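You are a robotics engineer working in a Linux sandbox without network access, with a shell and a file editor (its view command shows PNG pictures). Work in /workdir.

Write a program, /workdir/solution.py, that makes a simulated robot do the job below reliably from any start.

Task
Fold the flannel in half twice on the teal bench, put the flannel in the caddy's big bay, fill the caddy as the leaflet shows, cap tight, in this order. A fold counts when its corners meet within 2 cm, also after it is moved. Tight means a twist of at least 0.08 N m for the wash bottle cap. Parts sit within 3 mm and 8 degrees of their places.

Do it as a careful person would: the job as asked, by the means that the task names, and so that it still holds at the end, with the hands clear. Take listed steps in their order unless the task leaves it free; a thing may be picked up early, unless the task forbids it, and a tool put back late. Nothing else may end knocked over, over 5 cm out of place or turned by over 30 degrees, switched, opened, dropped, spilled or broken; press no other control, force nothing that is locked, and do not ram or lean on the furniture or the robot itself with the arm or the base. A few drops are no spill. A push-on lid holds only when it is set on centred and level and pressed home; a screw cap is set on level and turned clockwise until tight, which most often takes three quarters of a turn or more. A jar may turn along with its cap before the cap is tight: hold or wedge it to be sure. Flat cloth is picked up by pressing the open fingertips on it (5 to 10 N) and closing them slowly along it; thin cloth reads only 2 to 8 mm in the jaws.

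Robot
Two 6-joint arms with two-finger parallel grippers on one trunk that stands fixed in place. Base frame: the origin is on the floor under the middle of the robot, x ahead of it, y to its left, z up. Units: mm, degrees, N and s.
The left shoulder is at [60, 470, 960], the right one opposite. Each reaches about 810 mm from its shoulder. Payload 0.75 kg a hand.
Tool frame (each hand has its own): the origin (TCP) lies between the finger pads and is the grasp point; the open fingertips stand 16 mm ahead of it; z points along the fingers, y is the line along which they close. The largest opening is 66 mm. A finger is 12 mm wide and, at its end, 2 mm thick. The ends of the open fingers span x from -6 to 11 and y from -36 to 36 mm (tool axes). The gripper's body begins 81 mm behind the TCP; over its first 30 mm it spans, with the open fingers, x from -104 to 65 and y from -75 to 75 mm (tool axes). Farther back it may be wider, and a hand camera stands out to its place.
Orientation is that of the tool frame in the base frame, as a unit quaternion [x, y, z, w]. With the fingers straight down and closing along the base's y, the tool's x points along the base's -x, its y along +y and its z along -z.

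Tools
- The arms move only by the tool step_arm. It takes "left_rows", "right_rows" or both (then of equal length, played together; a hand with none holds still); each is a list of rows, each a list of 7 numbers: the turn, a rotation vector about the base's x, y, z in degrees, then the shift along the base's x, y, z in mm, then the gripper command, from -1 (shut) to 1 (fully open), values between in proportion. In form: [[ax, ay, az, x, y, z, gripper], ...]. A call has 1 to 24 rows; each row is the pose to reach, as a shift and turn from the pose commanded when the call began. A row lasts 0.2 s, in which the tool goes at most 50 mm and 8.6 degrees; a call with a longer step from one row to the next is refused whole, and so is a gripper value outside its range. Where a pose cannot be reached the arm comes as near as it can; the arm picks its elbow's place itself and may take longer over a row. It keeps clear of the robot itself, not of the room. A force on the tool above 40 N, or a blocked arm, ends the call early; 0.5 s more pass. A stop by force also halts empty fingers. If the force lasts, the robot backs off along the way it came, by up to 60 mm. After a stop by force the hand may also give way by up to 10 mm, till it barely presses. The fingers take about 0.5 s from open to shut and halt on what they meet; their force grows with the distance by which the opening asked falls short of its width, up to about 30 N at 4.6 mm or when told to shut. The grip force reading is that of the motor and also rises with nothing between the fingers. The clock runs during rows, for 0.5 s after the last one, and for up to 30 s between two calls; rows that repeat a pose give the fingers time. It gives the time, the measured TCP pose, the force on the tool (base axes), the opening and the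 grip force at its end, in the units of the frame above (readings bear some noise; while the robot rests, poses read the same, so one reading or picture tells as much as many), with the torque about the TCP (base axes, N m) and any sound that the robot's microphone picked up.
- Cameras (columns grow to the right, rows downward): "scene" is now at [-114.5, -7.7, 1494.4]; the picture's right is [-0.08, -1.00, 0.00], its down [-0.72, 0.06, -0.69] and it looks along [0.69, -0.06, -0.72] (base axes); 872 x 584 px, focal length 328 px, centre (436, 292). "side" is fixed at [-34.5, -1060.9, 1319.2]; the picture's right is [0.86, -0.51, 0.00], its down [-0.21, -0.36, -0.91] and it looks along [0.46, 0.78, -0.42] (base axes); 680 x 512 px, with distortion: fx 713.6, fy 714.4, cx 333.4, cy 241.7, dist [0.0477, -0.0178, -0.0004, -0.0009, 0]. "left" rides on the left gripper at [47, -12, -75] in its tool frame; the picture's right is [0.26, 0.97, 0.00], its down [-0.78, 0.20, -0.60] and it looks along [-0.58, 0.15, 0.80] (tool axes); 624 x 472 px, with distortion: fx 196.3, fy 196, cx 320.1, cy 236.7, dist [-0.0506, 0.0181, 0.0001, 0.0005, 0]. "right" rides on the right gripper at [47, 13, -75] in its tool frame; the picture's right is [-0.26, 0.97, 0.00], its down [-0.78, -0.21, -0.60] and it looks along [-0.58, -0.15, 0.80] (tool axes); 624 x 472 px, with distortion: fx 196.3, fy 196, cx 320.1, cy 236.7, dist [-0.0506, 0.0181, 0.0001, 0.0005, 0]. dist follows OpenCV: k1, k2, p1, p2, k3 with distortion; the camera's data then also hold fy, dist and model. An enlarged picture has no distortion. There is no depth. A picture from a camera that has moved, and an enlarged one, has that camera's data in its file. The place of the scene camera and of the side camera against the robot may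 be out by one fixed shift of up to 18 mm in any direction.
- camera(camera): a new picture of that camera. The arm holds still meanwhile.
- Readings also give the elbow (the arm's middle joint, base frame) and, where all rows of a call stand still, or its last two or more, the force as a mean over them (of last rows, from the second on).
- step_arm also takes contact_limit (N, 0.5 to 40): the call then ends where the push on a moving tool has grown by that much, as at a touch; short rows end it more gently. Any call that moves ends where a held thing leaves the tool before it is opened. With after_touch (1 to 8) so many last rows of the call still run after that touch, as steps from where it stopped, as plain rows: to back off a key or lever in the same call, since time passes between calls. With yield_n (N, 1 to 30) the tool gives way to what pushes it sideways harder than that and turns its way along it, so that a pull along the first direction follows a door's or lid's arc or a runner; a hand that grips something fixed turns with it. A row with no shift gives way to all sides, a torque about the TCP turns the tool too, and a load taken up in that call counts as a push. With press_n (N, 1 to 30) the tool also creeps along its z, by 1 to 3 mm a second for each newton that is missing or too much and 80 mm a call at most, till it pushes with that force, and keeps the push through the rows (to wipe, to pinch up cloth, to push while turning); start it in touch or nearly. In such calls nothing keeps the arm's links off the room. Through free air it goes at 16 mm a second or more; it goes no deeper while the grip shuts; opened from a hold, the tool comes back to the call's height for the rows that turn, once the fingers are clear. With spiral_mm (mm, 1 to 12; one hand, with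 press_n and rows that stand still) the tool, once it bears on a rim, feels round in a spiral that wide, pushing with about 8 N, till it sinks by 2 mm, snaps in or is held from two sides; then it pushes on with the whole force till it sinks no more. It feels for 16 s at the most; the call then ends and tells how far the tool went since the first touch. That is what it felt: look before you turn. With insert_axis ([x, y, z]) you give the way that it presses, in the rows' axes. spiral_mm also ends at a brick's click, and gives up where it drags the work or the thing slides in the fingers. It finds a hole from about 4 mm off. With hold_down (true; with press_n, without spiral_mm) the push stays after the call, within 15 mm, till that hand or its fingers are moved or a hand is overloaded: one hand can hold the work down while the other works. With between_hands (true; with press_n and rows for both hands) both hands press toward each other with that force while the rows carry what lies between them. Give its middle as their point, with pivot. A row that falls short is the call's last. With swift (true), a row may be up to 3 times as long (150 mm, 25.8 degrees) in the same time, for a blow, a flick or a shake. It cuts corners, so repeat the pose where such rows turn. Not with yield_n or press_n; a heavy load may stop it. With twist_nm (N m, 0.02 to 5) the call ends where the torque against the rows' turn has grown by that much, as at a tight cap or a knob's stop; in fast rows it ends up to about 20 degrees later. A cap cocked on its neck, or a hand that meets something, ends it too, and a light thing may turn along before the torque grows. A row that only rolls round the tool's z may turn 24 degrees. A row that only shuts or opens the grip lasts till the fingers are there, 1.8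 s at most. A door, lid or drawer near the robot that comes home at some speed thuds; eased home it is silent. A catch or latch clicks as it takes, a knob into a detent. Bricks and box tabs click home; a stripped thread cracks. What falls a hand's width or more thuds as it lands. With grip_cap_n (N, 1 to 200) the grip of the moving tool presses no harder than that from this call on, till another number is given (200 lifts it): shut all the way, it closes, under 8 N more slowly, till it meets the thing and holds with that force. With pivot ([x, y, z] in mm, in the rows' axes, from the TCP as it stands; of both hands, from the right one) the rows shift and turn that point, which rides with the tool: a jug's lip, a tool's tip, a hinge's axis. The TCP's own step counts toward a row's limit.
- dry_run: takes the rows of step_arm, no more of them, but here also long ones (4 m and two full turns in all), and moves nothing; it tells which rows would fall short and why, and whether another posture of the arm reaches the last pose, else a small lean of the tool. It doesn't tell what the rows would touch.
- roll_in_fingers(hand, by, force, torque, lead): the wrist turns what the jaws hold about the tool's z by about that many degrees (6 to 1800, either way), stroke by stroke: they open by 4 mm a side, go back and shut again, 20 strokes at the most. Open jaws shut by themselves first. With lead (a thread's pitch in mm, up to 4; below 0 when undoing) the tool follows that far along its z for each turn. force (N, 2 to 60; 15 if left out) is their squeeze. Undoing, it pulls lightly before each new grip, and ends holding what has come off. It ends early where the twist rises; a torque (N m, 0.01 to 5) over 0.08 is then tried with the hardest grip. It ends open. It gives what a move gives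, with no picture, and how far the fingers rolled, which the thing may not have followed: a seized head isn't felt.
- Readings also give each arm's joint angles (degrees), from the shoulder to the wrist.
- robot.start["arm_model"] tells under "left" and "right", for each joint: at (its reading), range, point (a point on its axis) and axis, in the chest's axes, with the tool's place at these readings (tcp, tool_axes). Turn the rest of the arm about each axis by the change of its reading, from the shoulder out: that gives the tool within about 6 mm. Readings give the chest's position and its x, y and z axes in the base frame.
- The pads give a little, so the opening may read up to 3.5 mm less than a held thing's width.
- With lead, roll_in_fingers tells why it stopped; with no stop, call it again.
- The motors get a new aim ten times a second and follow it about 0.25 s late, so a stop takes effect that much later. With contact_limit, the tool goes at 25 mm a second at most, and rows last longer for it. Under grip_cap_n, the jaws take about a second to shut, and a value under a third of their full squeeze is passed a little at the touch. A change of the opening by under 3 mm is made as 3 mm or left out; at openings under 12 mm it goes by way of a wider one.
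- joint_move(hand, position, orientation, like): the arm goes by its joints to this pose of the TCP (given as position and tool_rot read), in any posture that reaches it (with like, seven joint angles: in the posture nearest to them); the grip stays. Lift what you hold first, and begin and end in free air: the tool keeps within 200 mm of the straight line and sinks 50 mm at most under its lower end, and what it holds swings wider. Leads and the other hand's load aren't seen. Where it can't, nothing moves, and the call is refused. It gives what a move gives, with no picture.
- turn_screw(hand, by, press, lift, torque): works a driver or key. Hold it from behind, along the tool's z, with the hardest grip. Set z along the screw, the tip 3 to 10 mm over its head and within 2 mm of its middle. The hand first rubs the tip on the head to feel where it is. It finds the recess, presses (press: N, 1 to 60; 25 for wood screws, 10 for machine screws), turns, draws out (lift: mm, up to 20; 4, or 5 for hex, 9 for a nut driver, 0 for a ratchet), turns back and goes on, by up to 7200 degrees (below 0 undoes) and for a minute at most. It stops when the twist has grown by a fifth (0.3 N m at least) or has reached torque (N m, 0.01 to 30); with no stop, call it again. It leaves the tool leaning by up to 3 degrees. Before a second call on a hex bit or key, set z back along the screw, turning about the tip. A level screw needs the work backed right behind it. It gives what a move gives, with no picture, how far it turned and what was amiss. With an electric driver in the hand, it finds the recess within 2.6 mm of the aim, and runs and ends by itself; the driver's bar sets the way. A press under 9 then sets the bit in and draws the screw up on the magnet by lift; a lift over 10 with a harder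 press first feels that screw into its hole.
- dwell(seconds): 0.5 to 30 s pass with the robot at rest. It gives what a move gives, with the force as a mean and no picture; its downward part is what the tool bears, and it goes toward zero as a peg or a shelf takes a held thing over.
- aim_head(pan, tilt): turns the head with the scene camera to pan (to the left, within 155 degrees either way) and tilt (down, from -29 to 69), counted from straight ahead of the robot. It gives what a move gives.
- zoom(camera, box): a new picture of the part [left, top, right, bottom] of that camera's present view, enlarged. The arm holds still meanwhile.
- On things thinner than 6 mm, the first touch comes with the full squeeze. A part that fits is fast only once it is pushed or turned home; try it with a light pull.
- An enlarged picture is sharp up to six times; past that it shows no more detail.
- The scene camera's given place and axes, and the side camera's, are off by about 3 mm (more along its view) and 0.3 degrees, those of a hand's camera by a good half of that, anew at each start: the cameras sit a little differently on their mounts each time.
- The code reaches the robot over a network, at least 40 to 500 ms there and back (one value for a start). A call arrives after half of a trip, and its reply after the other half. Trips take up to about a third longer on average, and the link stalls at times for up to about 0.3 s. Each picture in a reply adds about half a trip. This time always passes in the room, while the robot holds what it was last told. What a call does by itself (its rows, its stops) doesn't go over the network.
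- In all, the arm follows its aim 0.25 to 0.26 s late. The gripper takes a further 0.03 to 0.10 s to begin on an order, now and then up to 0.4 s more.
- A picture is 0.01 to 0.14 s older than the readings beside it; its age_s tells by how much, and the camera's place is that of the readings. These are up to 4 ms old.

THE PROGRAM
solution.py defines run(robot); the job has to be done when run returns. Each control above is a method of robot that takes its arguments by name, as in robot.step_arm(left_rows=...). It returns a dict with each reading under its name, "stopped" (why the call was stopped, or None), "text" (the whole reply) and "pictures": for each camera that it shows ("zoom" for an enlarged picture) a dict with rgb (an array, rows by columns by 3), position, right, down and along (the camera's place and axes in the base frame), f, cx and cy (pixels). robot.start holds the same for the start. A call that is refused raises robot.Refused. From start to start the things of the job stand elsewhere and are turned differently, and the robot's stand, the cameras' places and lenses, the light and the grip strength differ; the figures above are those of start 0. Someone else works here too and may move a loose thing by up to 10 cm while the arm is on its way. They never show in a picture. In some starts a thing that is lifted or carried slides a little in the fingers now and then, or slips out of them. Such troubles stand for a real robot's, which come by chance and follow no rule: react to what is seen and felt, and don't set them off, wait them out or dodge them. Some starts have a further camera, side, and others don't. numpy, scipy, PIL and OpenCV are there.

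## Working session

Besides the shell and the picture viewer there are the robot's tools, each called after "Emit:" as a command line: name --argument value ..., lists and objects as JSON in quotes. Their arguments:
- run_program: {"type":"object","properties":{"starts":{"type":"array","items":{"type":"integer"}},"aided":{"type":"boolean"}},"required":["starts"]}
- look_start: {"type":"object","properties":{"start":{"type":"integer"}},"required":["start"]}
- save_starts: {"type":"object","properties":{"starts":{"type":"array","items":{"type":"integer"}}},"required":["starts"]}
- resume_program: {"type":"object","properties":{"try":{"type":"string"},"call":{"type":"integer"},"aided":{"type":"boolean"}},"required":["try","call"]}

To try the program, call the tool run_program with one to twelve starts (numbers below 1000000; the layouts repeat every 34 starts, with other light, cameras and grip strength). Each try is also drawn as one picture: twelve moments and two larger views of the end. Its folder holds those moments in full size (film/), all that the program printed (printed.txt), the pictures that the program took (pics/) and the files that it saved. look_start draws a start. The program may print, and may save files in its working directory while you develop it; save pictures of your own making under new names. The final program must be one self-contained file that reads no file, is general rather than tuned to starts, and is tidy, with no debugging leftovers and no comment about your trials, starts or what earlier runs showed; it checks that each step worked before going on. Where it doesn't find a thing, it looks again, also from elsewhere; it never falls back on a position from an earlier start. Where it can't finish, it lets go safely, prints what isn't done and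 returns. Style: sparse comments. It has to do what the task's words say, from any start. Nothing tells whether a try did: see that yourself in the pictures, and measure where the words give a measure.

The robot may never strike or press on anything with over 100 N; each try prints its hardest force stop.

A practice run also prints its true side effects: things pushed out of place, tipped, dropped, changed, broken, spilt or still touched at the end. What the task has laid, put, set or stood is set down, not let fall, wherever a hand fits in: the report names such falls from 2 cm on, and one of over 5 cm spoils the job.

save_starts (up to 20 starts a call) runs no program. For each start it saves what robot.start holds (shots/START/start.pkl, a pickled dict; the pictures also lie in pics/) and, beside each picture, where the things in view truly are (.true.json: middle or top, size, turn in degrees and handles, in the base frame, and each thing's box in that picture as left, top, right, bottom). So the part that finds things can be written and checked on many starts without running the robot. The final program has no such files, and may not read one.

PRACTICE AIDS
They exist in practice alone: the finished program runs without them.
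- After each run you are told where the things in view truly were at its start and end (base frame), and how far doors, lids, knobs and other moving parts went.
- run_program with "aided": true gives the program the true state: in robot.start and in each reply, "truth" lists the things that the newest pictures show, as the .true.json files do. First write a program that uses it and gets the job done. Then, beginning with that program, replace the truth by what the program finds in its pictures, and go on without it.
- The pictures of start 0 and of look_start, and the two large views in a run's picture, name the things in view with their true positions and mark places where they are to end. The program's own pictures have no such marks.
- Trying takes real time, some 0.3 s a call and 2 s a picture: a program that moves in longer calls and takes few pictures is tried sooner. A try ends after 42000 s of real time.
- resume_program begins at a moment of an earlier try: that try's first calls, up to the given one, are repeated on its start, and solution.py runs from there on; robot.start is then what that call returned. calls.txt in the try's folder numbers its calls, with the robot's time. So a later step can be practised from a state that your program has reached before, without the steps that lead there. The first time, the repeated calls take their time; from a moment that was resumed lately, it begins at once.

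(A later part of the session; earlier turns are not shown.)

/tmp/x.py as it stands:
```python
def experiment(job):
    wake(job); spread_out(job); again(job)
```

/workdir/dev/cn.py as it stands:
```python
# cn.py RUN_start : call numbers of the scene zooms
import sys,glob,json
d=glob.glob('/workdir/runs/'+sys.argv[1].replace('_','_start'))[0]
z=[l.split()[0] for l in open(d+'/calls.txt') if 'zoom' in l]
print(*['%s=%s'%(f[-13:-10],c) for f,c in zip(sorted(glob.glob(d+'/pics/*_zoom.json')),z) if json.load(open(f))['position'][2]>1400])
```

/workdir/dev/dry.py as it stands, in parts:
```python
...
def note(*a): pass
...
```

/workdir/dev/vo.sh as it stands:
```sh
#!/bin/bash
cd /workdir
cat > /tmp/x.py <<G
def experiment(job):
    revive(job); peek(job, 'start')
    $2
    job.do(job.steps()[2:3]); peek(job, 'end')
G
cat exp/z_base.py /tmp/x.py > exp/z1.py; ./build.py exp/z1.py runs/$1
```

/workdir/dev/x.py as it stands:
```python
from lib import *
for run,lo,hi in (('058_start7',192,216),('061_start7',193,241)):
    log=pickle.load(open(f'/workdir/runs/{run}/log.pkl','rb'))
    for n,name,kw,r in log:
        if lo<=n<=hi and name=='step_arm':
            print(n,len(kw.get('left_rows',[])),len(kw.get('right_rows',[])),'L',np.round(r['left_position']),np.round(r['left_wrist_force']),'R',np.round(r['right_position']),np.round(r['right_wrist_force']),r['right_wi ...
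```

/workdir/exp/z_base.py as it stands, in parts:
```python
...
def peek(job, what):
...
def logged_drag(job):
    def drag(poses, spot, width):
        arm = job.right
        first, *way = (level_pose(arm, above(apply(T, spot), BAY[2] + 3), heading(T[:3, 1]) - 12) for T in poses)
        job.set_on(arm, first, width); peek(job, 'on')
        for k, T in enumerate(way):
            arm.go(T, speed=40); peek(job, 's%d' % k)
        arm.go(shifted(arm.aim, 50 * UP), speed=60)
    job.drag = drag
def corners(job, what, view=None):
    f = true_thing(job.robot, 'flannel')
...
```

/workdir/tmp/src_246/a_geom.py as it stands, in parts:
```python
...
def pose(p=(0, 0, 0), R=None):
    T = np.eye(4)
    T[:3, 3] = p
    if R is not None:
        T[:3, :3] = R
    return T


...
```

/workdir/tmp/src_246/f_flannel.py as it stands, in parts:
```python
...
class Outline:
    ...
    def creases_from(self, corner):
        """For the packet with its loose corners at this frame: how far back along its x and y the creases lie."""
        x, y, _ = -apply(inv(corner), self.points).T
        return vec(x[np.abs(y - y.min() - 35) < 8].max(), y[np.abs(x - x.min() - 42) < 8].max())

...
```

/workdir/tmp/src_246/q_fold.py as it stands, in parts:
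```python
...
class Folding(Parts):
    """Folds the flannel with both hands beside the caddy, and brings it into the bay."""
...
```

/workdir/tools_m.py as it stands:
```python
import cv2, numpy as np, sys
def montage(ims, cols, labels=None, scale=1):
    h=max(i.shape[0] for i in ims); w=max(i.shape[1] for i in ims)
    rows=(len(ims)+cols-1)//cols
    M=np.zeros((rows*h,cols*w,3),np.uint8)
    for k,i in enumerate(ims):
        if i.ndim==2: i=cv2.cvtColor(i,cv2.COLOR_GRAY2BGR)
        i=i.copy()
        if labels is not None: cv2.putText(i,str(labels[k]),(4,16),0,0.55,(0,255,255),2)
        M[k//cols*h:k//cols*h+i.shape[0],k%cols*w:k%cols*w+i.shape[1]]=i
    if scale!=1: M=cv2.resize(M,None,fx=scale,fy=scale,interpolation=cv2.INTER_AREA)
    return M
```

```bash
cd /workdir; cat src/b_arm.py
```

```text
# ---------------------------------------------------------------- arms

JOINTS = [0, 1, 3, 4, 5, 6]
LINKS, REACH = 606.0, 597.0
WRIST = 200.0
TIP = 16.0
OPEN = 66.0
STIFFNESS = vec(250e3, 500e3, 400e3, 60e3, 150e3, 20e3)
# Unknowns of an arm: joint zeros, foot shift and turn, camera mount shift and turn, sag.
DOUBT = np.r_[[2 * DEG] * 6, 11, 11, 5, [0.35 * DEG] * 3, [0.5] * 3, [0.25 * DEG] * 3, [0.3 * DEG] * 2]


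class Arm:
    """One arm, moved in the bench's frame. It learns how its readings differ from where it truly is."""

    def __init__(self, robot, side):
        self.robot, self.side, self.reply = robot, side, robot.start
        model = robot.start["arm_model"][side]
        chest = np.array(robot.start["chest position"], float)
        self.home = np.radians(model["at"])[JOINTS]
        self.limits = np.radians(model["range"])[JOINTS]
        self.limits[2, 0] = 19 * DEG
        self.points = np.array(model["point"], float)[JOINTS] + chest
        self.axes = unit(np.array(model["axis"], float)[JOINTS])
        self.tool = pose(np.array(model["tcp"]) + chest, square_up(np.array(model["tool_axes"]).T))
        self.shoulder = self.points[1]
        self.error = np.zeros(len(DOUBT))
        self.error_cov = np.diag(DOUBT ** 2)
        self.sightings = []
        self.grip = 1.0
        self.take(robot.start)
        self.wide = View(robot.start["pictures"][side])
        self.mounts, self.lenses = [inv(self.read) @ self.wide.told], []
        self.lens = self.mounts[0]
        self.find_fingers(self.wide)
        self.rest()

    def _chain(self, q):
        R, t = np.eye(3), np.zeros(3)
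        points, axes = np.zeros((6, 3)), np.zeros((6, 3))
        for j in range(6):
            points[j], axes[j] = R @ self.points[j] + t, R @ self.axes[j]
            turn = rot(axes[j] * (q[j] - self.home[j]))
            R, t = turn @ R, turn @ (t - points[j]) + points[j]
        T = pose(t, R) @ self.tool
        return T, np.r_[np.cross(axes, T[:3, 3] - points).T, axes.T], points

    def _true(self, q, error=None):
        e = self.error if error is None else error
        T, J, points = self._chain(q)
        out = [norm((points[4] - points[j])[:2]) / 500 for j in (1, 2)]
        T, J, _ = self._chain(q + e[:6] + np.r_[0, e[18:20] * out, 0, 0, 0])
        foot = pose(self.shoulder + e[6:9], rot(e[9:12])) @ pose(-self.shoulder)
        return foot @ T, J

    def _solve(self, T, q, forward):
        """The joint angles, on from q, that come nearest to this pose."""
        (low, high), tried = self.limits.T, []
        for _ in range(30):
            now, J = forward(q)[:2]
            miss = gap(T, now) * vec(1, 1, 1, 200, 200, 200)
            tried.append((norm(miss), q))
            if norm(miss) < 0.01:
                break
            J = J * vec(1, 1, 1, 200, 200, 200)[:, None]
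            for _ in range(3):
                step = np.linalg.solve(J.T @ J + 4 * np.eye(6), J.T @ miss)
                blocked = (q <= low) & (step < 0) | (q >= high) & (step > 0)
                if not blocked.any():
                    break
                J[:, blocked] = 0
            q = np.clip(q + step * 0.4 / max(np.abs(step).max(), 0.4), low, high)
        return min(tried, key=lambda pair: pair[0])[1]

    def take(self, reply):
        self.reply = reply
        x, y, z, w = unit(self.value("tool_rot"))
        R = rot(unit(vec(x, y, z)) * 2 * np.arctan2(norm(vec(x, y, z)), w))
        self.read = pose(self.value("position"), R)
        self.q = self._solve(self.read, np.radians(self.value("joint angles"))[JOINTS], self._chain)

    def value(self, name):
        return np.array(self.reply[f"{self.side}_{name}"], float)

    @property
    def T(self):
        return self._true(self.q)[0] @ inv(self._chain(self.q)[0]) @ self.read

    @property
    def facing(self):
        return facing_of(self.aim)

    @property
    def roll(self):
        return wrap(self.facing - self.bearing(self.aim[:3, 3]))

    @property
    def width(self):
        return float(self.value("width"))

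    def stretch(self, T):
        """How far beyond reach this tool pose lies (negative: within). Low down, the shoulder's range shortens it."""
        to = apply(T, (0, 0, -WRIST)) - self.shoulder - self.error[6:9]
        kink = 77.2 * DEG - self.limits[1, 1] - self.error[1] - np.arcsin(to[2] / norm(to))
        return norm(to) - min(REACH, LINKS * np.cos(max(kink, 0)))

    def bend(self, T):
        """By how many degrees the wrist is bent in this tool pose: in all, and downward."""
        to = apply(T, (0, 0, -WRIST)) - self.shoulder
        rise = np.arcsin(to[2] / norm(to)) - np.arccos(min(norm(to) / LINKS, 1))
        along, under = (T[:3, 2] @ (toward(heading(to)) * np.cos(a) + UP * np.sin(a)) for a in (rise, rise - np.pi / 2))
        return np.degrees(np.arccos(along)), np.degrees(np.arctan2(under, along))

    def bearing(self, p):
        return heading(np.asarray(p)[:2] - self.shoulder[:2])

    # Seeing

    def _camera(self, q, error):
        return self._true(q, error)[0] @ self.lens @ pose(error[12:15], rot(error[15:18]))

    def _camera_slopes(self, q):
        T = self._camera(q, self.error)
        return T, np.stack([gap(self._camera(q, self.error + d), T) / d.sum()
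                            for d in np.diag(DOUBT * 0.01)], 1)

    def camera_cov(self):
        H = self._camera_slopes(self.q)[1]
        return H @ self.error_cov @ H.T + spread(0.5, 0.15)

    def placed(self, view):
        view.tool = self.T
        view.T = view.tool @ self.lens @ pose(self.error[12:15], rot(self.error[15:18]))
        return view

    def look(self, around=None):
        """A picture from the hand, enlarged about these points if any are given."""
        if around is None:
            picture = self.robot.camera(camera=self.side)["pictures"][self.side]
        else:
            box = self.placed(copy.copy(self.wide)).box_about(around)
            picture = self.robot.zoom(camera=self.side, box=box)["pictures"]["zoom"]
        view = View(picture)
        self.mounts = self.mounts[-30:] + [inv(self.read) @ view.told]
        self.read = view.told @ inv(mean_pose(self.mounts))
        self.q = self._solve(self.read, self.q, self._chain)
        self.placed(view)
        for side in (-1, 1):
            for part in FINGER:
                view.hide(apply(view.tool, (part + vec(0, self.width / 2, 0)) * vec(1, side, 1)))
        return view

    def find_fingers(self, view):
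        lens = fit_fingers(view, mean_pose(self.mounts), self.width)
        if lens is not None:
            self.lenses.append(lens)
            self.lens = mean_pose(self.lenses)

    def learn(self, camera, cov):
        """Takes in that the camera, at the present joint readings, truly stands at this pose."""
        self.sightings.append((self.q.copy(), camera, np.linalg.inv(cov + spread(0.3, 0.08))))
        for _ in range(3):
            A, b = np.diag(DOUBT ** -2), -self.error / DOUBT ** 2
            for q, seen, weight in self.sightings:
                T, H = self._camera_slopes(q)
                miss = gap(seen, T)
                weight = weight / (1 + (miss @ weight @ miss / 60 if _ else 0))
                A, b = A + H.T @ weight @ H, b + H.T @ weight @ miss
            self.error_cov = np.linalg.inv(A)
            self.error = self.error + self.error_cov @ b
        self.aim = self._true(self.goal)[0]

    # Moving

    def _lead(self, q):
        """How far each joint's command has to lead it: by its sag, by its friction on the side it moves to,
        and by what it gives under the tool's downward push."""
        T, J, points = self._chain(q)
        out = norm(((T[:3, 3] + points[4]) / 2 - self.shoulder)[:2])
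        low = vec(-0.32, 0.1 - 0.0042 * out, -0.92, -0.04, -0.17, -0.2)
        high = vec(0.3, 0.28 - 0.0014 * out, -0.14, 0.08, 0.12, 0.25)
        return ((high + low) + self.trend * (high - low)) / 2 * DEG + self.bias - self.push * J[2] / STIFFNESS

    def rest(self):
        """Takes the arm to be held just where it is, as it is after a stop."""
        self.trend, self.bias, self.push, self.adrift = np.zeros(6), np.zeros(6), 0.0, True
        self.command, self.aim, self.goal = self._chain(self.q + self._lead(self.q))[0], self.T, self.q

    def sync(self):
        """In free air: sets the commanded pose outright, if a stop has left it unknown, and bends a straight elbow."""
        if not self.adrift:
            return
        self.rest()
        T = self.commands([self.raised(self.aim, -99)])[0]
        half = rotvec_of(T[:3, :3]) / 2
        quaternion = np.r_[unit(half) * np.sin(norm(half)), np.cos(norm(half))]
        try:
            self.take(self.robot.joint_move(hand=self.side, position=T[:3, 3].tolist(), orientation=quaternion.tolist(),
                                             like=self.value("joint angles").tolist()))
        except self.robot.Refused:
            return self.rest()
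        self.command, self.aim, self.goal, self.adrift = T, self.T, self.q, False

    def commands(self, path, trim=False):
        """The commands that take the tool along these poses. With trim, the last move's miss is made up for."""
        q, commands = self.q, []
        if path[-1][2, 3] > self.aim[2, 3] + 8:
            self.push = 0.0
        for T in path:
            goal = self._solve(T, q, self._true)
            trend = np.clip(self.trend + (goal - q) / (0.08 * DEG), -1, 1)
            if trim and not commands:
                gain = np.where(trend * self.trend > 0, 1.0, 0.55) * vec(0.7, 0.7, 0.65, 0.45, 0.45, 0.45)
                self.bias = np.clip(self.bias + gain * (self.goal - q), -1.5 * DEG, 1.5 * DEG)
            self.bias = self.bias * np.exp(-np.abs(goal - q).max() / (40 * DEG))
            q, self.trend = goal, trend
            commands.append(self.holding(q))
        self.aim, self.goal = path[-1], q
        return commands

    def holding(self, q):
        aim = q + self._lead(q)
        aim[2] = max(aim[2], 15 * DEG)
        return self._chain(aim)[0]

    def follow(self, path, width=None, trim=False, **options):
        """Plays tool poses, one a row."""
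        play({self: (self.commands(path, trim), self.grip_for(width))}, **options)

    def grip_for(self, width):
        return self.grip if width is None else np.clip(np.asarray(width) / 33 - 1, -1, 1)

    def go(self, *stops, **options):
        go({self: stops}, **options)

    def raised(self, T, height):
        """T lifted to at least this height over the bench, and drawn in if it has to be."""
        T = shifted(T, UP * max(BENCH + height - T[2, 3], 0))
        while self.stretch(T) > 0:
            T = shifted(T, -2 * toward(self.bearing(T[:3, 3])))
        return T

    def arc(self, start, end, step=130.0):
        """Poses from start to end on an arc about the shoulder, so as to stay within reach and not wind or flip the wrist."""
        def unswung(T):
            way = self.bearing(T[:3, 3])
            turn = rot(UP * -way * DEG)
            roll = wrap(facing_of(T) - way)
            return vec(way, roll), pose(turn @ (T[:3, 3] - self.shoulder), rot(UP * -roll * DEG) @ turn @ T[:3, :3])

        (a, A), (b, B) = unswung(start), unswung(end)
        count = int(max(norm(end[:3, 3] - start[:3, 3]), 3 * abs(b - a)[1], 200 * norm(gap(B, A)[3:])) / step) + 1
        poses, least = [], min(20, self.bend(start)[1] - 1, self.bend(end)[1] - 1)
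        for s in np.linspace(0, 1, count + 1):
            (way, roll), T = (a + (b - a) * s) * DEG, nudged(A, gap(B, A) * s)
            T = pose(self.shoulder + rot(UP * way) @ T[:3, 3], rot(UP * (way + roll)) @ T[:3, :3])
            while self.bend(T)[1] < least:
                T[:3, :3] = rot(toward(way / DEG + 90) * 2 * DEG) @ T[:3, :3]
            poses.append(self.raised(T, -99))
        return poses[:-1] + [end]

    def swing(self, T, speed=230.0, **options):
        self.go(*self.arc(self.aim, T)[1:], speed=speed, **options)

    def settle(self, T, point=(0, 0, 0), within=0.8, depth=1.2, turn=1.0, tries=6):
        """Corrects the pose until this point of the tool lies so near to where T would have it."""
        for left in range(tries, -1, -1):
            now = self.T
            miss, twist = apply(T, point) - apply(now, point), gap(T, now)[3:]
            near = norm(miss[:2]) <= within and abs(miss[2]) <= depth and norm(twist) <= turn * DEG
            note('   settle', miss, twist / DEG)  #dev
            if near or not left:
                return near
            R = rot(twist * np.clip(2 * norm(twist) / (turn * DEG) - 1, 0, 1)) @ now[:3, :3]
            miss[2] *= np.clip(2 * abs(miss[2]) / depth - 1, 0, 1)
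            goal = pose(apply(now, point) + miss - R @ np.asarray(point, float), R)
            self.follow([goal], trim=True)

    def set_width(self, width, rows=1, **options):
        set_widths([self], width, rows, **options)


def play(moves, **options):
    """Sends commanded poses and grips, the same number for each arm."""
    arms = list(moves)
    count = len(moves[arms[0]][0])
    rows = {arm: [] for arm in arms}
    last = {arm: arm.command for arm in arms}
    for k in range(count):
        steps = {arm: gap(moves[arm][0][k], last[arm]) for arm in arms}
        parts = int(max(max(norm(d[:3]) / 49, norm(d[3:]) / (8.4 * DEG)) for d in steps.values())) + 1
        for arm in arms:
            grip = np.broadcast_to(moves[arm][1], count)[k]
            rows[arm] += [(nudged(last[arm], steps[arm] * (i + 1) / parts), grip) for i in range(parts)]
            last[arm] = moves[arm][0][k]
    for first in range(0, len(rows[arms[0]]), 24):
        call = {}
        for arm in arms:
            batch = [(gap(T, arm.command), grip) for T, grip in rows[arm][first:first + 24]]
            call[f"{arm.side}_rows"] = [[float(v) for v in (*np.degrees(d[3:]), *d[:3], grip)] for d, grip in batch]
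        reply = arms[0].robot.step_arm(**call, **options)
        stop = reply["stopped"] or next((name for name in reply if "out of reach" in name), None)
        for arm in arms:
            arm.take(reply)
            arm.command, arm.grip = rows[arm][first:first + 24][-1]
            if norm(gap(arm.command, arm.read) * vec(1, 1, 1, 200, 200, 200)) > 70:
                stop = stop or f"the {arm.side} hand did not get there"
        if stop:
            for arm in arms:
                arm.rest()
            raise Stopped(stop)


def go(stops, speed=200.0, width=None, trim=False, **options):
    """Moves each arm in straight lines through its tool poses, in step, easing out at the last."""
    paths = {arm: [arm.aim] for arm in stops}
    legs = list(zip(*stops.values()))
    for leg in legs:
        steps = {arm: gap(T, paths[arm][-1]) for arm, T in zip(stops, leg)}
        shift, turn = (max(norm(d[part]) for d in steps.values()) for part in (slice(3), slice(3, 6)))
        count = int(max(shift / (0.2 * speed), turn / (min(7.5, speed / 15) * DEG))) + 1
        shares = np.arange(1, count + 1) / count
        if leg is legs[-1] and max(shift, 200 * turn) / count > 10:
            shares = np.r_[shares[:-1], 1 - 0.4 / count, 1 - 0.12 / count, 1 - 0.02 / count, 1]
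        for arm, path in paths.items():
            path += [nudged(path[-1], steps[arm] * s) for s in shares]
    play({arm: (arm.commands(path[1:], trim), arm.grip_for(width)) for arm, path in paths.items()}, **options)


def set_widths(arms, width, rows=1, **options):
    """Moves the fingers, over so many rows, with the arms still."""
    play({arm: ([arm.command] * rows, np.linspace(arm.grip, arm.grip_for(width), rows + 1)[1:])
          for arm in arms}, **options)
```

```bash
cd /workdir/dev; python3 cn.py 246_start1087 | head -60; cat zs.py; cat ../runs/246_start1087/printed.txt | head
```

```text
# zs.py RUN_start cols width lo hi : scene zooms of a (final build) run
from lib import *
r,s=map(int,sys.argv[1].split('_')); cols,w,lo,hi=map(int,sys.argv[2:6])
d=run_dir(r,s); ims=[];names=[]
for f in sorted(glob.glob(d+'/pics/*_zoom.png')):
    n=int(os.path.basename(f)[:3]); j=json.load(open(f[:-4]+'.json'))
    if lo<=n<=hi and j['position'][2]>1400:
        im=cv2.imread(f); ims.append(cv2.resize(im,(w,int(w*.67)),interpolation=cv2.INTER_AREA)); names.append(str(n))
save(montage(ims,cols,names,1.0)); print(len(ims),names)Traceback (most recent call last):
  File "/workdir/dev/cn.py", line 3, in <module>
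    d=glob.glob('/workdir/runs/'+sys.argv[1].replace('_','_start'))[0]
      ~~~~~~~~~~~~~~~~~~~~~~~~~~~~~~~~~~~~~~~~~~~~~~~~~~~~~~~~~~~~~^^^
IndexError: list index out of range
```

```bash
cd /workdir/dev; python3 cn.py 246_1087 | head -60; python3 zs.py 246_1087 4 400 20 60
```

```text
008=7 039=32 058=46 085=67 095=75 114=90 152=123 153=124 173=142 197=163 198=164 217=181 237=199 253=214 263=223 274=233 285=244 287=245 348=304
2 ['39', '58']
```

View /workdir/tmp/a.png

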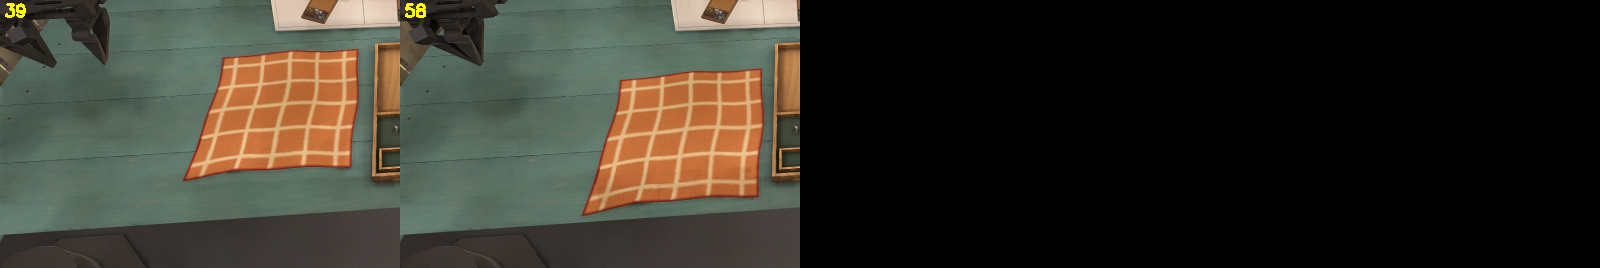

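```bash
cd /workdir/dev; python3 zs.py 246_1087 3 640 190 290
```

```text
9 ['197', '198', '217', '237', '253', '263', '274', '285', '287']
```

View /workdir/tmp/a.png

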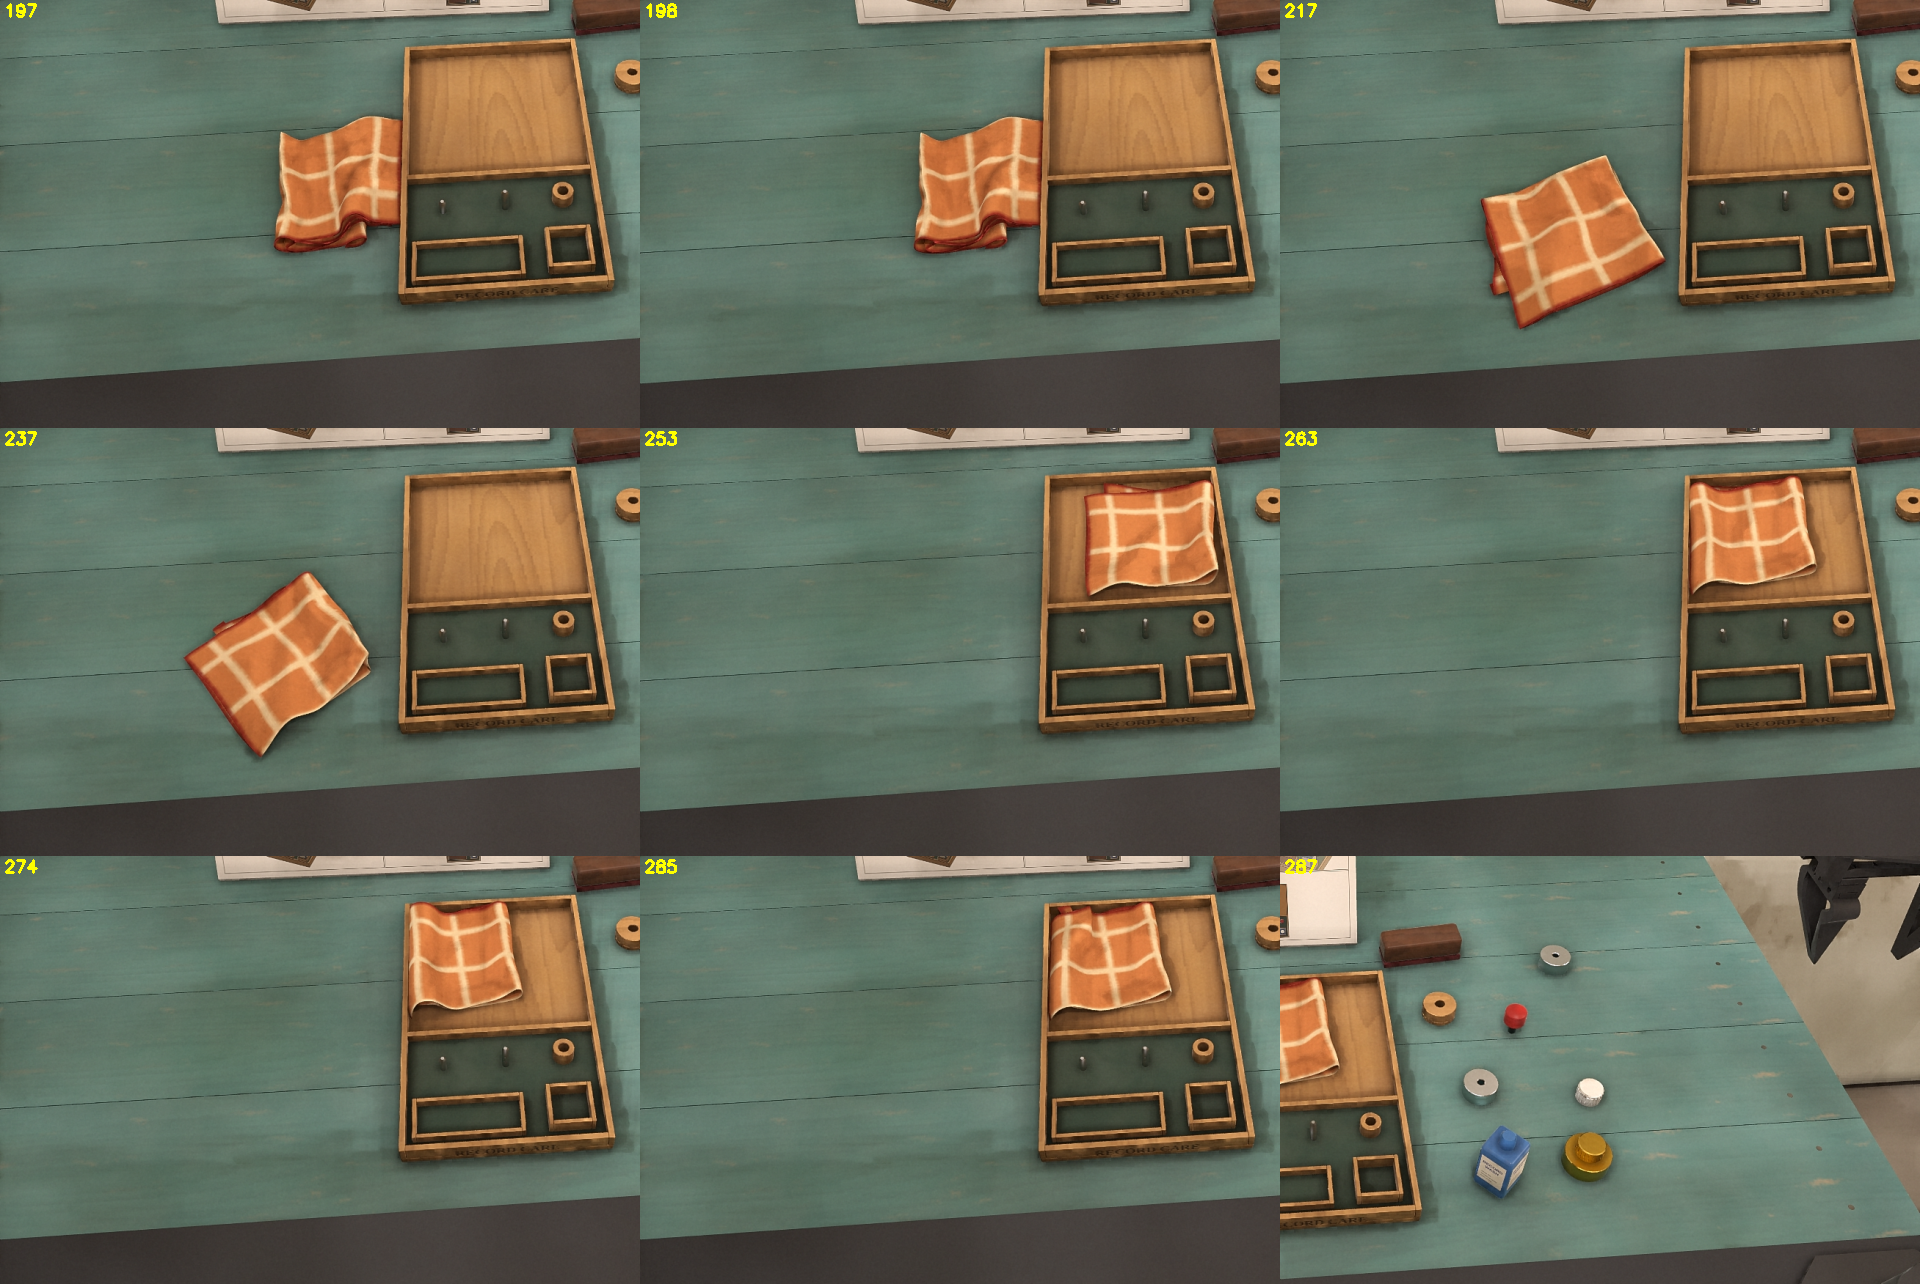

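```bash
cd /workdir; cat >> exp/z_base.py <<'E'
def peeking(job):
    packet = job.packet
    def look():
        o = packet(); peek(job, 'look')
        corner = job.bay @ pose((92, 97, 0))
        with suppress(ValueError): note('creases', o.creases_from(corner))
        return o
    job.packet = look
E
dev/vo.sh 247_start1087/ck_cal.pkl 'peeking(job)'
```

```text
resume at call 31
2441 lines
```

Emit:
resume_program --try "246_start1087" --call 214 --aided true

```text
start 1087: the program ran to its end; ended at 466 s after 5 calls; force stops 0; side effects: none; picture: runs/268_start1087/film.png
truly, at the start (base frame, mm): flannel middle [458.0, 272.0, 741.0], its own corners [[298.0, 426.0, 741.0], [304.0, 124.0, 741.0], [608.0, 124.0, 741.0], [602.0, 426.0, 743.0]], 100% lying open; teal bench top [570.0, 130.0, 740.0], turned -90.0 degrees; caddy's big bay top [501.0, -20.0, 748.0], turned -90.0 degrees; velvet record brush middle [648.0, -177.0, 758.0], turned -85.0 degrees; record wash bottle middle [312.0, -208.0, 780.0], turned -135.0 degrees; record weight middle [326.0, -303.0, 758.0], turned 83.0 degrees; spindle adapter middle [425.0, -211.0, 749.0], turned 179.0 degrees; spindle adapter middle [617.0, -344.0, 749.0], turned 86.0 degrees; stylus brush middle [510.0, -267.0, 760.0], turned -5.0 degrees; wash bottle cap middle [409.0, -330.0, 749.0], turned -178.0 degrees; brush stand middle [545.0, -185.0, 749.0], turned 180.0 degrees; record care caddy middle [435.0, -20.0, 761.0], turned -90.0 degrees
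truly, at the end (base frame, mm): flannel middle [506.0, -41.0, 754.0], its own corners [[593.0, 13.0, 752.0], [574.0, 37.0, 750.0], [576.0, 36.0, 749.0], [572.0, 23.0, 750.0]], 27% lying open; teal bench top [570.0, 130.0, 740.0], turned -90.0 degrees; caddy's big bay top [501.0, -20.0, 748.0], turned -90.0 degrees; velvet record brush middle [648.0, -177.0, 758.0], turned -85.0 degrees; record wash bottle middle [312.0, -208.0, 780.0], turned -135.0 degrees; record weight middle [326.0, -303.0, 758.0], turned 83.0 degrees; spindle adapter middle [425.0, -211.0, 749.0], turned 179.0 degrees; spindle adapter middle [617.0, -344.0, 749.0], turned 86.0 degrees; stylus brush middle [510.0, -267.0, 760.0], turned -5.0 degrees; wash bottle cap middle [409.0, -330.0, 749.0], turned -178.0 degrees
, 'wb')); note('CHECKPOINT', name)
    ~~~~~~~~~~~^^^^^^^^^^^^^^^^^^^^^^^^^^^^^^^^^^^^
AttributeError: Can't get local object 'peeking.<locals>.look'
```

```bash
cd /workdir; python3 - <<'E'
s=open('exp/z_base.py').read()
s=s[:s.index('def peeking')]
s+='''def peeking(job):
    packet = Folding.packet
    def look(self):
        o = packet(self); peek(job, 'look')
        corner = job.bay @ pose((92, 97, 0))
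        with suppress(ValueError): note('creases', o.creases_from(corner))
        return o
    Folding.packet = look
'''
s=s.replace("    job.drag = drag\n","    Folding.drag = lambda self, *a: drag(*a)\n")
open('exp/z_base.py','w').write(s)
E
dev/vo.sh 247_start1087/ck_cal.pkl 'peeking(job)'
```

```text
resume at call 31
2441 lines
```

Emit:
resume_program --try "246_start1087" --call 214 --aided true

```text
start 1087: the program ran to its end; ended at 537 s after 44 calls; force stops 0; side effects: none; picture: runs/269_start1087/film.png
truly, at the start (base frame, mm): flannel middle [458.0, 272.0, 741.0], its own corners [[298.0, 426.0, 741.0], [304.0, 124.0, 741.0], [608.0, 124.0, 741.0], [602.0, 426.0, 743.0]], 100% lying open; teal bench top [570.0, 130.0, 740.0], turned -90.0 degrees; caddy's big bay top [501.0, -20.0, 748.0], turned -90.0 degrees; velvet record brush middle [648.0, -177.0, 758.0], turned -85.0 degrees; record wash bottle middle [312.0, -208.0, 780.0], turned -135.0 degrees; record weight middle [326.0, -303.0, 758.0], turned 83.0 degrees; spindle adapter middle [425.0, -211.0, 749.0], turned 179.0 degrees; spindle adapter middle [617.0, -344.0, 749.0], turned 86.0 degrees; stylus brush middle [510.0, -267.0, 760.0], turned -5.0 degrees; wash bottle cap middle [409.0, -330.0, 749.0], turned -178.0 degrees; brush stand middle [545.0, -185.0, 749.0], turned 180.0 degrees; record care caddy middle [435.0, -20.0, 761.0], turned -90.0 degrees
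truly, at the end (base frame, mm): flannel middle [518.0, 15.0, 755.0], its own corners [[593.0, 59.0, 752.0], [582.0, 77.0, 749.0], [583.0, 74.0, 749.0], [580.0, 72.0, 749.0]], 24% lying open; teal bench top [570.0, 130.0, 740.0], turned -90.0 degrees; caddy's big bay top [502.0, -20.0, 748.0], turned -90.0 degrees; velvet record brush middle [648.0, -177.0, 758.0], turned -85.0 degrees; record wash bottle middle [312.0, -208.0, 780.0], turned -135.0 degrees; record weight middle [326.0, -303.0, 758.0], turned 83.0 degrees; spindle adapter middle [425.0, -211.0, 749.0], turned 179.0 degrees; spindle adapter middle [617.0, -344.0, 749.0], turned 86.0 degrees; stylus brush middle [510.0, -267.0, 760.0], turned -5.0 degrees; wash bottle cap middle [409.0, -330.0, 749.0], turned -178.0 degrees
```

```bash
cd /workdir; grep -E 'PEEK|creases|knock|top corner|stroked|stowed' runs/269_start1087/printed.txt runs/269_start1087/*.txt | cut -c1-220 | sort -u -t: -k2 | head -40; ls runs/269_start1087
```

```text
runs/269_start1087/notes.txt:[34 465s] PEEK start [[0, -64, 4], [-21, -54, 2], [-17, -41, 1], [-19, -40, 2]] top 28.00 max 31
runs/269_start1087/notes.txt:[36 465s]   knock 158.36 -146.16 -197.09 short 131.25
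runs/269_start1087/notes.txt:[36 465s]   top corner 126.82 0
runs/269_start1087/notes.txt:[36 465s] PEEK look [[0, -64, 4], [-21, -54, 2], [-17, -41, 1], [-19, -40, 2]] top 28.00 max 31
runs/269_start1087/notes.txt:[36 465s] creases [149.05 194.26]
runs/269_start1087/notes.txt:[50 491s]   knock 138.52 -131.93 -136.82 short 132.16
runs/269_start1087/notes.txt:[50 491s]   top corner 197.99 False
runs/269_start1087/notes.txt:[50 491s] PEEK look [[0, -4, 5], [-10, -4, 7], [-6, -3, 1], [-8, -1, 2]] top 27.00 max 10
runs/269_start1087/notes.txt:[50 491s] creases [137.89 133.12]
runs/269_start1087/notes.txt:[62 516s]   top corner 206.93 True
runs/269_start1087/notes.txt:[62 516s] PEEK look [[-2, -4, 5], [-9, -4, 1], [-3, -3, 1], [-5, -1, 1]] top 34.00 max 8
runs/269_start1087/notes.txt:[62 516s] creases [138.72 118.37]
runs/269_start1087/notes.txt:[66 525s]   stroked left 21.04 [-13.11 -22.79   5.64]
runs/269_start1087/notes.txt:[74 536s]   top corner 177.00 True
runs/269_start1087/notes.txt:[74 536s] CHECKPOINT stowed
runs/269_start1087/notes.txt:[74 536s] PEEK look [[-1, -18, 4], [-14, -5, 1], [-11, -3, 1], [-12, 0, 1]] top 33.00 max 21
runs/269_start1087/notes.txt:[74 536s] creases [142.97 117.08]
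runs/269_start1087/notes.txt:[74 536s] stowed [142.97 117.08] [-53.02 -29.49   0.  ] [99.54 96.12  0.  ]
runs/269_start1087/notes.txt:[75 536s] PEEK end [[-1, -18, 4], [-14, -5, 1], [-11, -3, 1], [-12, 0, 1]] top 33.00 max 21
calls.txt
ck_inside+.pkl
ck_inside.pkl
ck_stowed.pkl
film
film.png
log.pkl
notes.txt
pics
printed.txt
solution.py
view_034.pkl
view_035.pkl
view_036.pkl
view_045.pkl
view_049.pkl
view_050.pkl
view_057.pkl
view_061.pkl
view_062.pkl
view_073.pkl
view_074.pkl
view_075.pkl
```

```bash
cd /workdir/dev; cat tc.py; cat lib.py | head -60; grep -l stroked ../runs/*/notes.txt | wc -l; grep -n "def cloth_note" -A16 ../exp/common.py
```

```text
# tc.py RUN.. : the bay's corner in the last packet view of final runs
from lib import *
ims=[];names=[]
for r in sys.argv[1:]:
  for d in sorted(glob.glob('/workdir/runs/%s*'%r)):
    s=int(d.split('start')[-1]); c={t['name']:t for t in truth(s%34)}['record care caddy']['centre']; C=flat_pose(c[0],c[1])
    fs=[f for f in sorted(glob.glob(d+'/pics/*_zoom.png')) if json.load(open(f[:-4]+'.json'))['position'][2]>1400]
    vs=[View(load_pic(f)) for f in fs[-4:]]
    vs=[v for v in vs if v.sees(v.project(apply(C,(160,200,20))[None]),0).all() and v.sees(v.project(apply(C,(160,-100,20))[None]),0).all()]
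    if not vs: continue
    v=vs[-1]; w=copy.copy(v); w.hide(apply(C,box_corners((0,-40,10),(165,103,35))))
    fit=fit_caddy(w,C,np.diag(vec(12,12,11,.35*DEG,.35*DEG,2*DEG)**2)); v.T=C@inv(fit.T)@v.T
    bay=C@pose(above(BAY,0)); low,high=bay[:3,3]+vec(-300,-115,0),bay[:3,3]+vec(135,450,0)
    local=apply(inv(bay),flannel_points(v,low,high,12,0.65))
    u=v.project(apply(bay,(82,87,15))); K=5; W=250
    M=np.array([[K,0,W/2-u[0]*K],[0,K,W/2-u[1]*K]])
    ims.append(cv2.warpAffine(bgr(v.rgb),M,(W,W),flags=cv2.INTER_CUBIC)); names.append('%d %.0f'%(s,(local@vec(1,1,0)).max()))
save(montage(ims,6,names,1.0))
import sys,glob,os,json,pickle,time
sys.path.insert(0,'/workdir')
from tools_m import montage
for _f in sorted(glob.glob('/workdir/src/[a-y]_*.py')): exec(compile(open(_f).read(),_f,'exec'))
np.set_printoptions(linewidth=200,suppress=True,precision=2)
def load_pic(path):
    d=json.load(open(path[:-4]+'.json')); d['rgb']=np.ascontiguousarray(cv2.imread(path)[...,::-1]); return d
def shot(k): return pickle.load(open(f'/workdir/shots/{k}/start.pkl','rb'))
def truth(k):
    T={}
    for f in glob.glob(f'/workdir/shots/{k}/pics/*.true.json'):
        for th in json.load(open(f))['things']: T[(th['name'],tuple(th.get('centre',th.get('top'))))]=th
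    return list(T.values())
def save(im,name='a'): cv2.imwrite(f'/workdir/tmp/{name}.png',im)
def bgr(a): return np.ascontiguousarray(np.clip(a,0,255).astype(np.uint8)[...,::-1])
def dots(view,px,K=2,box=None,im=None,col=(255,255,255)):
    box=np.array(box if box is not None else [0,0,*view.size]).astype(int)
    if im is None: im=cv2.resize(bgr(view.rgb[box[1]:box[3],box[0]:box[2]]),None,fx=K,fy=K,interpolation=cv2.INTER_CUBIC)
    for u in px: cv2.circle(im,tuple(int(a) for a in (u-box[:2]+.5)*K),1,col,-1)
    return im
def note(*a): print(*a)
def load_log(run):
    d=glob.glob(f'/workdir/runs/{run:03d}_*')[0]
    return d,pickle.load(open(d+'/log.pkl','rb'))
def keep_view(*a,**k): pass
def checkpoint(*a): pass
def cloth_note(*a,**k): pass
class Fake:
    pass
def run_dir(run,start=None): return sorted(glob.glob(f'/workdir/runs/{run:03d}_*'+('start%d'%start if start is not None else '')))[0]
def kept_views(run,start=None,calls=None):
    """[(view, extras)] for keep_view() calls of a run"""
    d=run_dir(run,start); pics={}
    for f in glob.glob(d+'/pics/*.png'):
        j=json.load(open(f[:-4]+'.json')); pics[f]=j
    out=[]
    for f in sorted(glob.glob(d+'/view_*.pkl')):
        if calls is not None and int(f[-7:-4]) not in calls: continue
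        k=pickle.load(open(f,'rb')); v=View.__new__(View); v.__dict__.update(k.pop('view')[1])
        if 'jpg' in v.__dict__:
            import zlib
            v.rgb=cv2.imdecode(v.__dict__.pop('jpg'),1); v.hidden=np.unpackbits(np.frombuffer(zlib.decompress(v.hidden),np.uint8))[:v.rgb[...,0].size].reshape(v.rgb.shape[:2])>0
        if 'rgb' not in v.__dict__:
            g=min(pics,key=lambda g:norm(np.array(pics[g]['position'])-v.told[:3,3])+abs(pics[g]['f']-v.f[0])+abs(pics[g]['cx']-.5-v.c[0]))
            v.rgb=np.ascontiguousarray(cv2.imread(g)[...,::-1])
        if 'hidden' not in v.__dict__: v.hidden=np.zeros(v.rgb.shape[:2],bool)
        k['file']=f; out.append((v,k))
    return out
20
```

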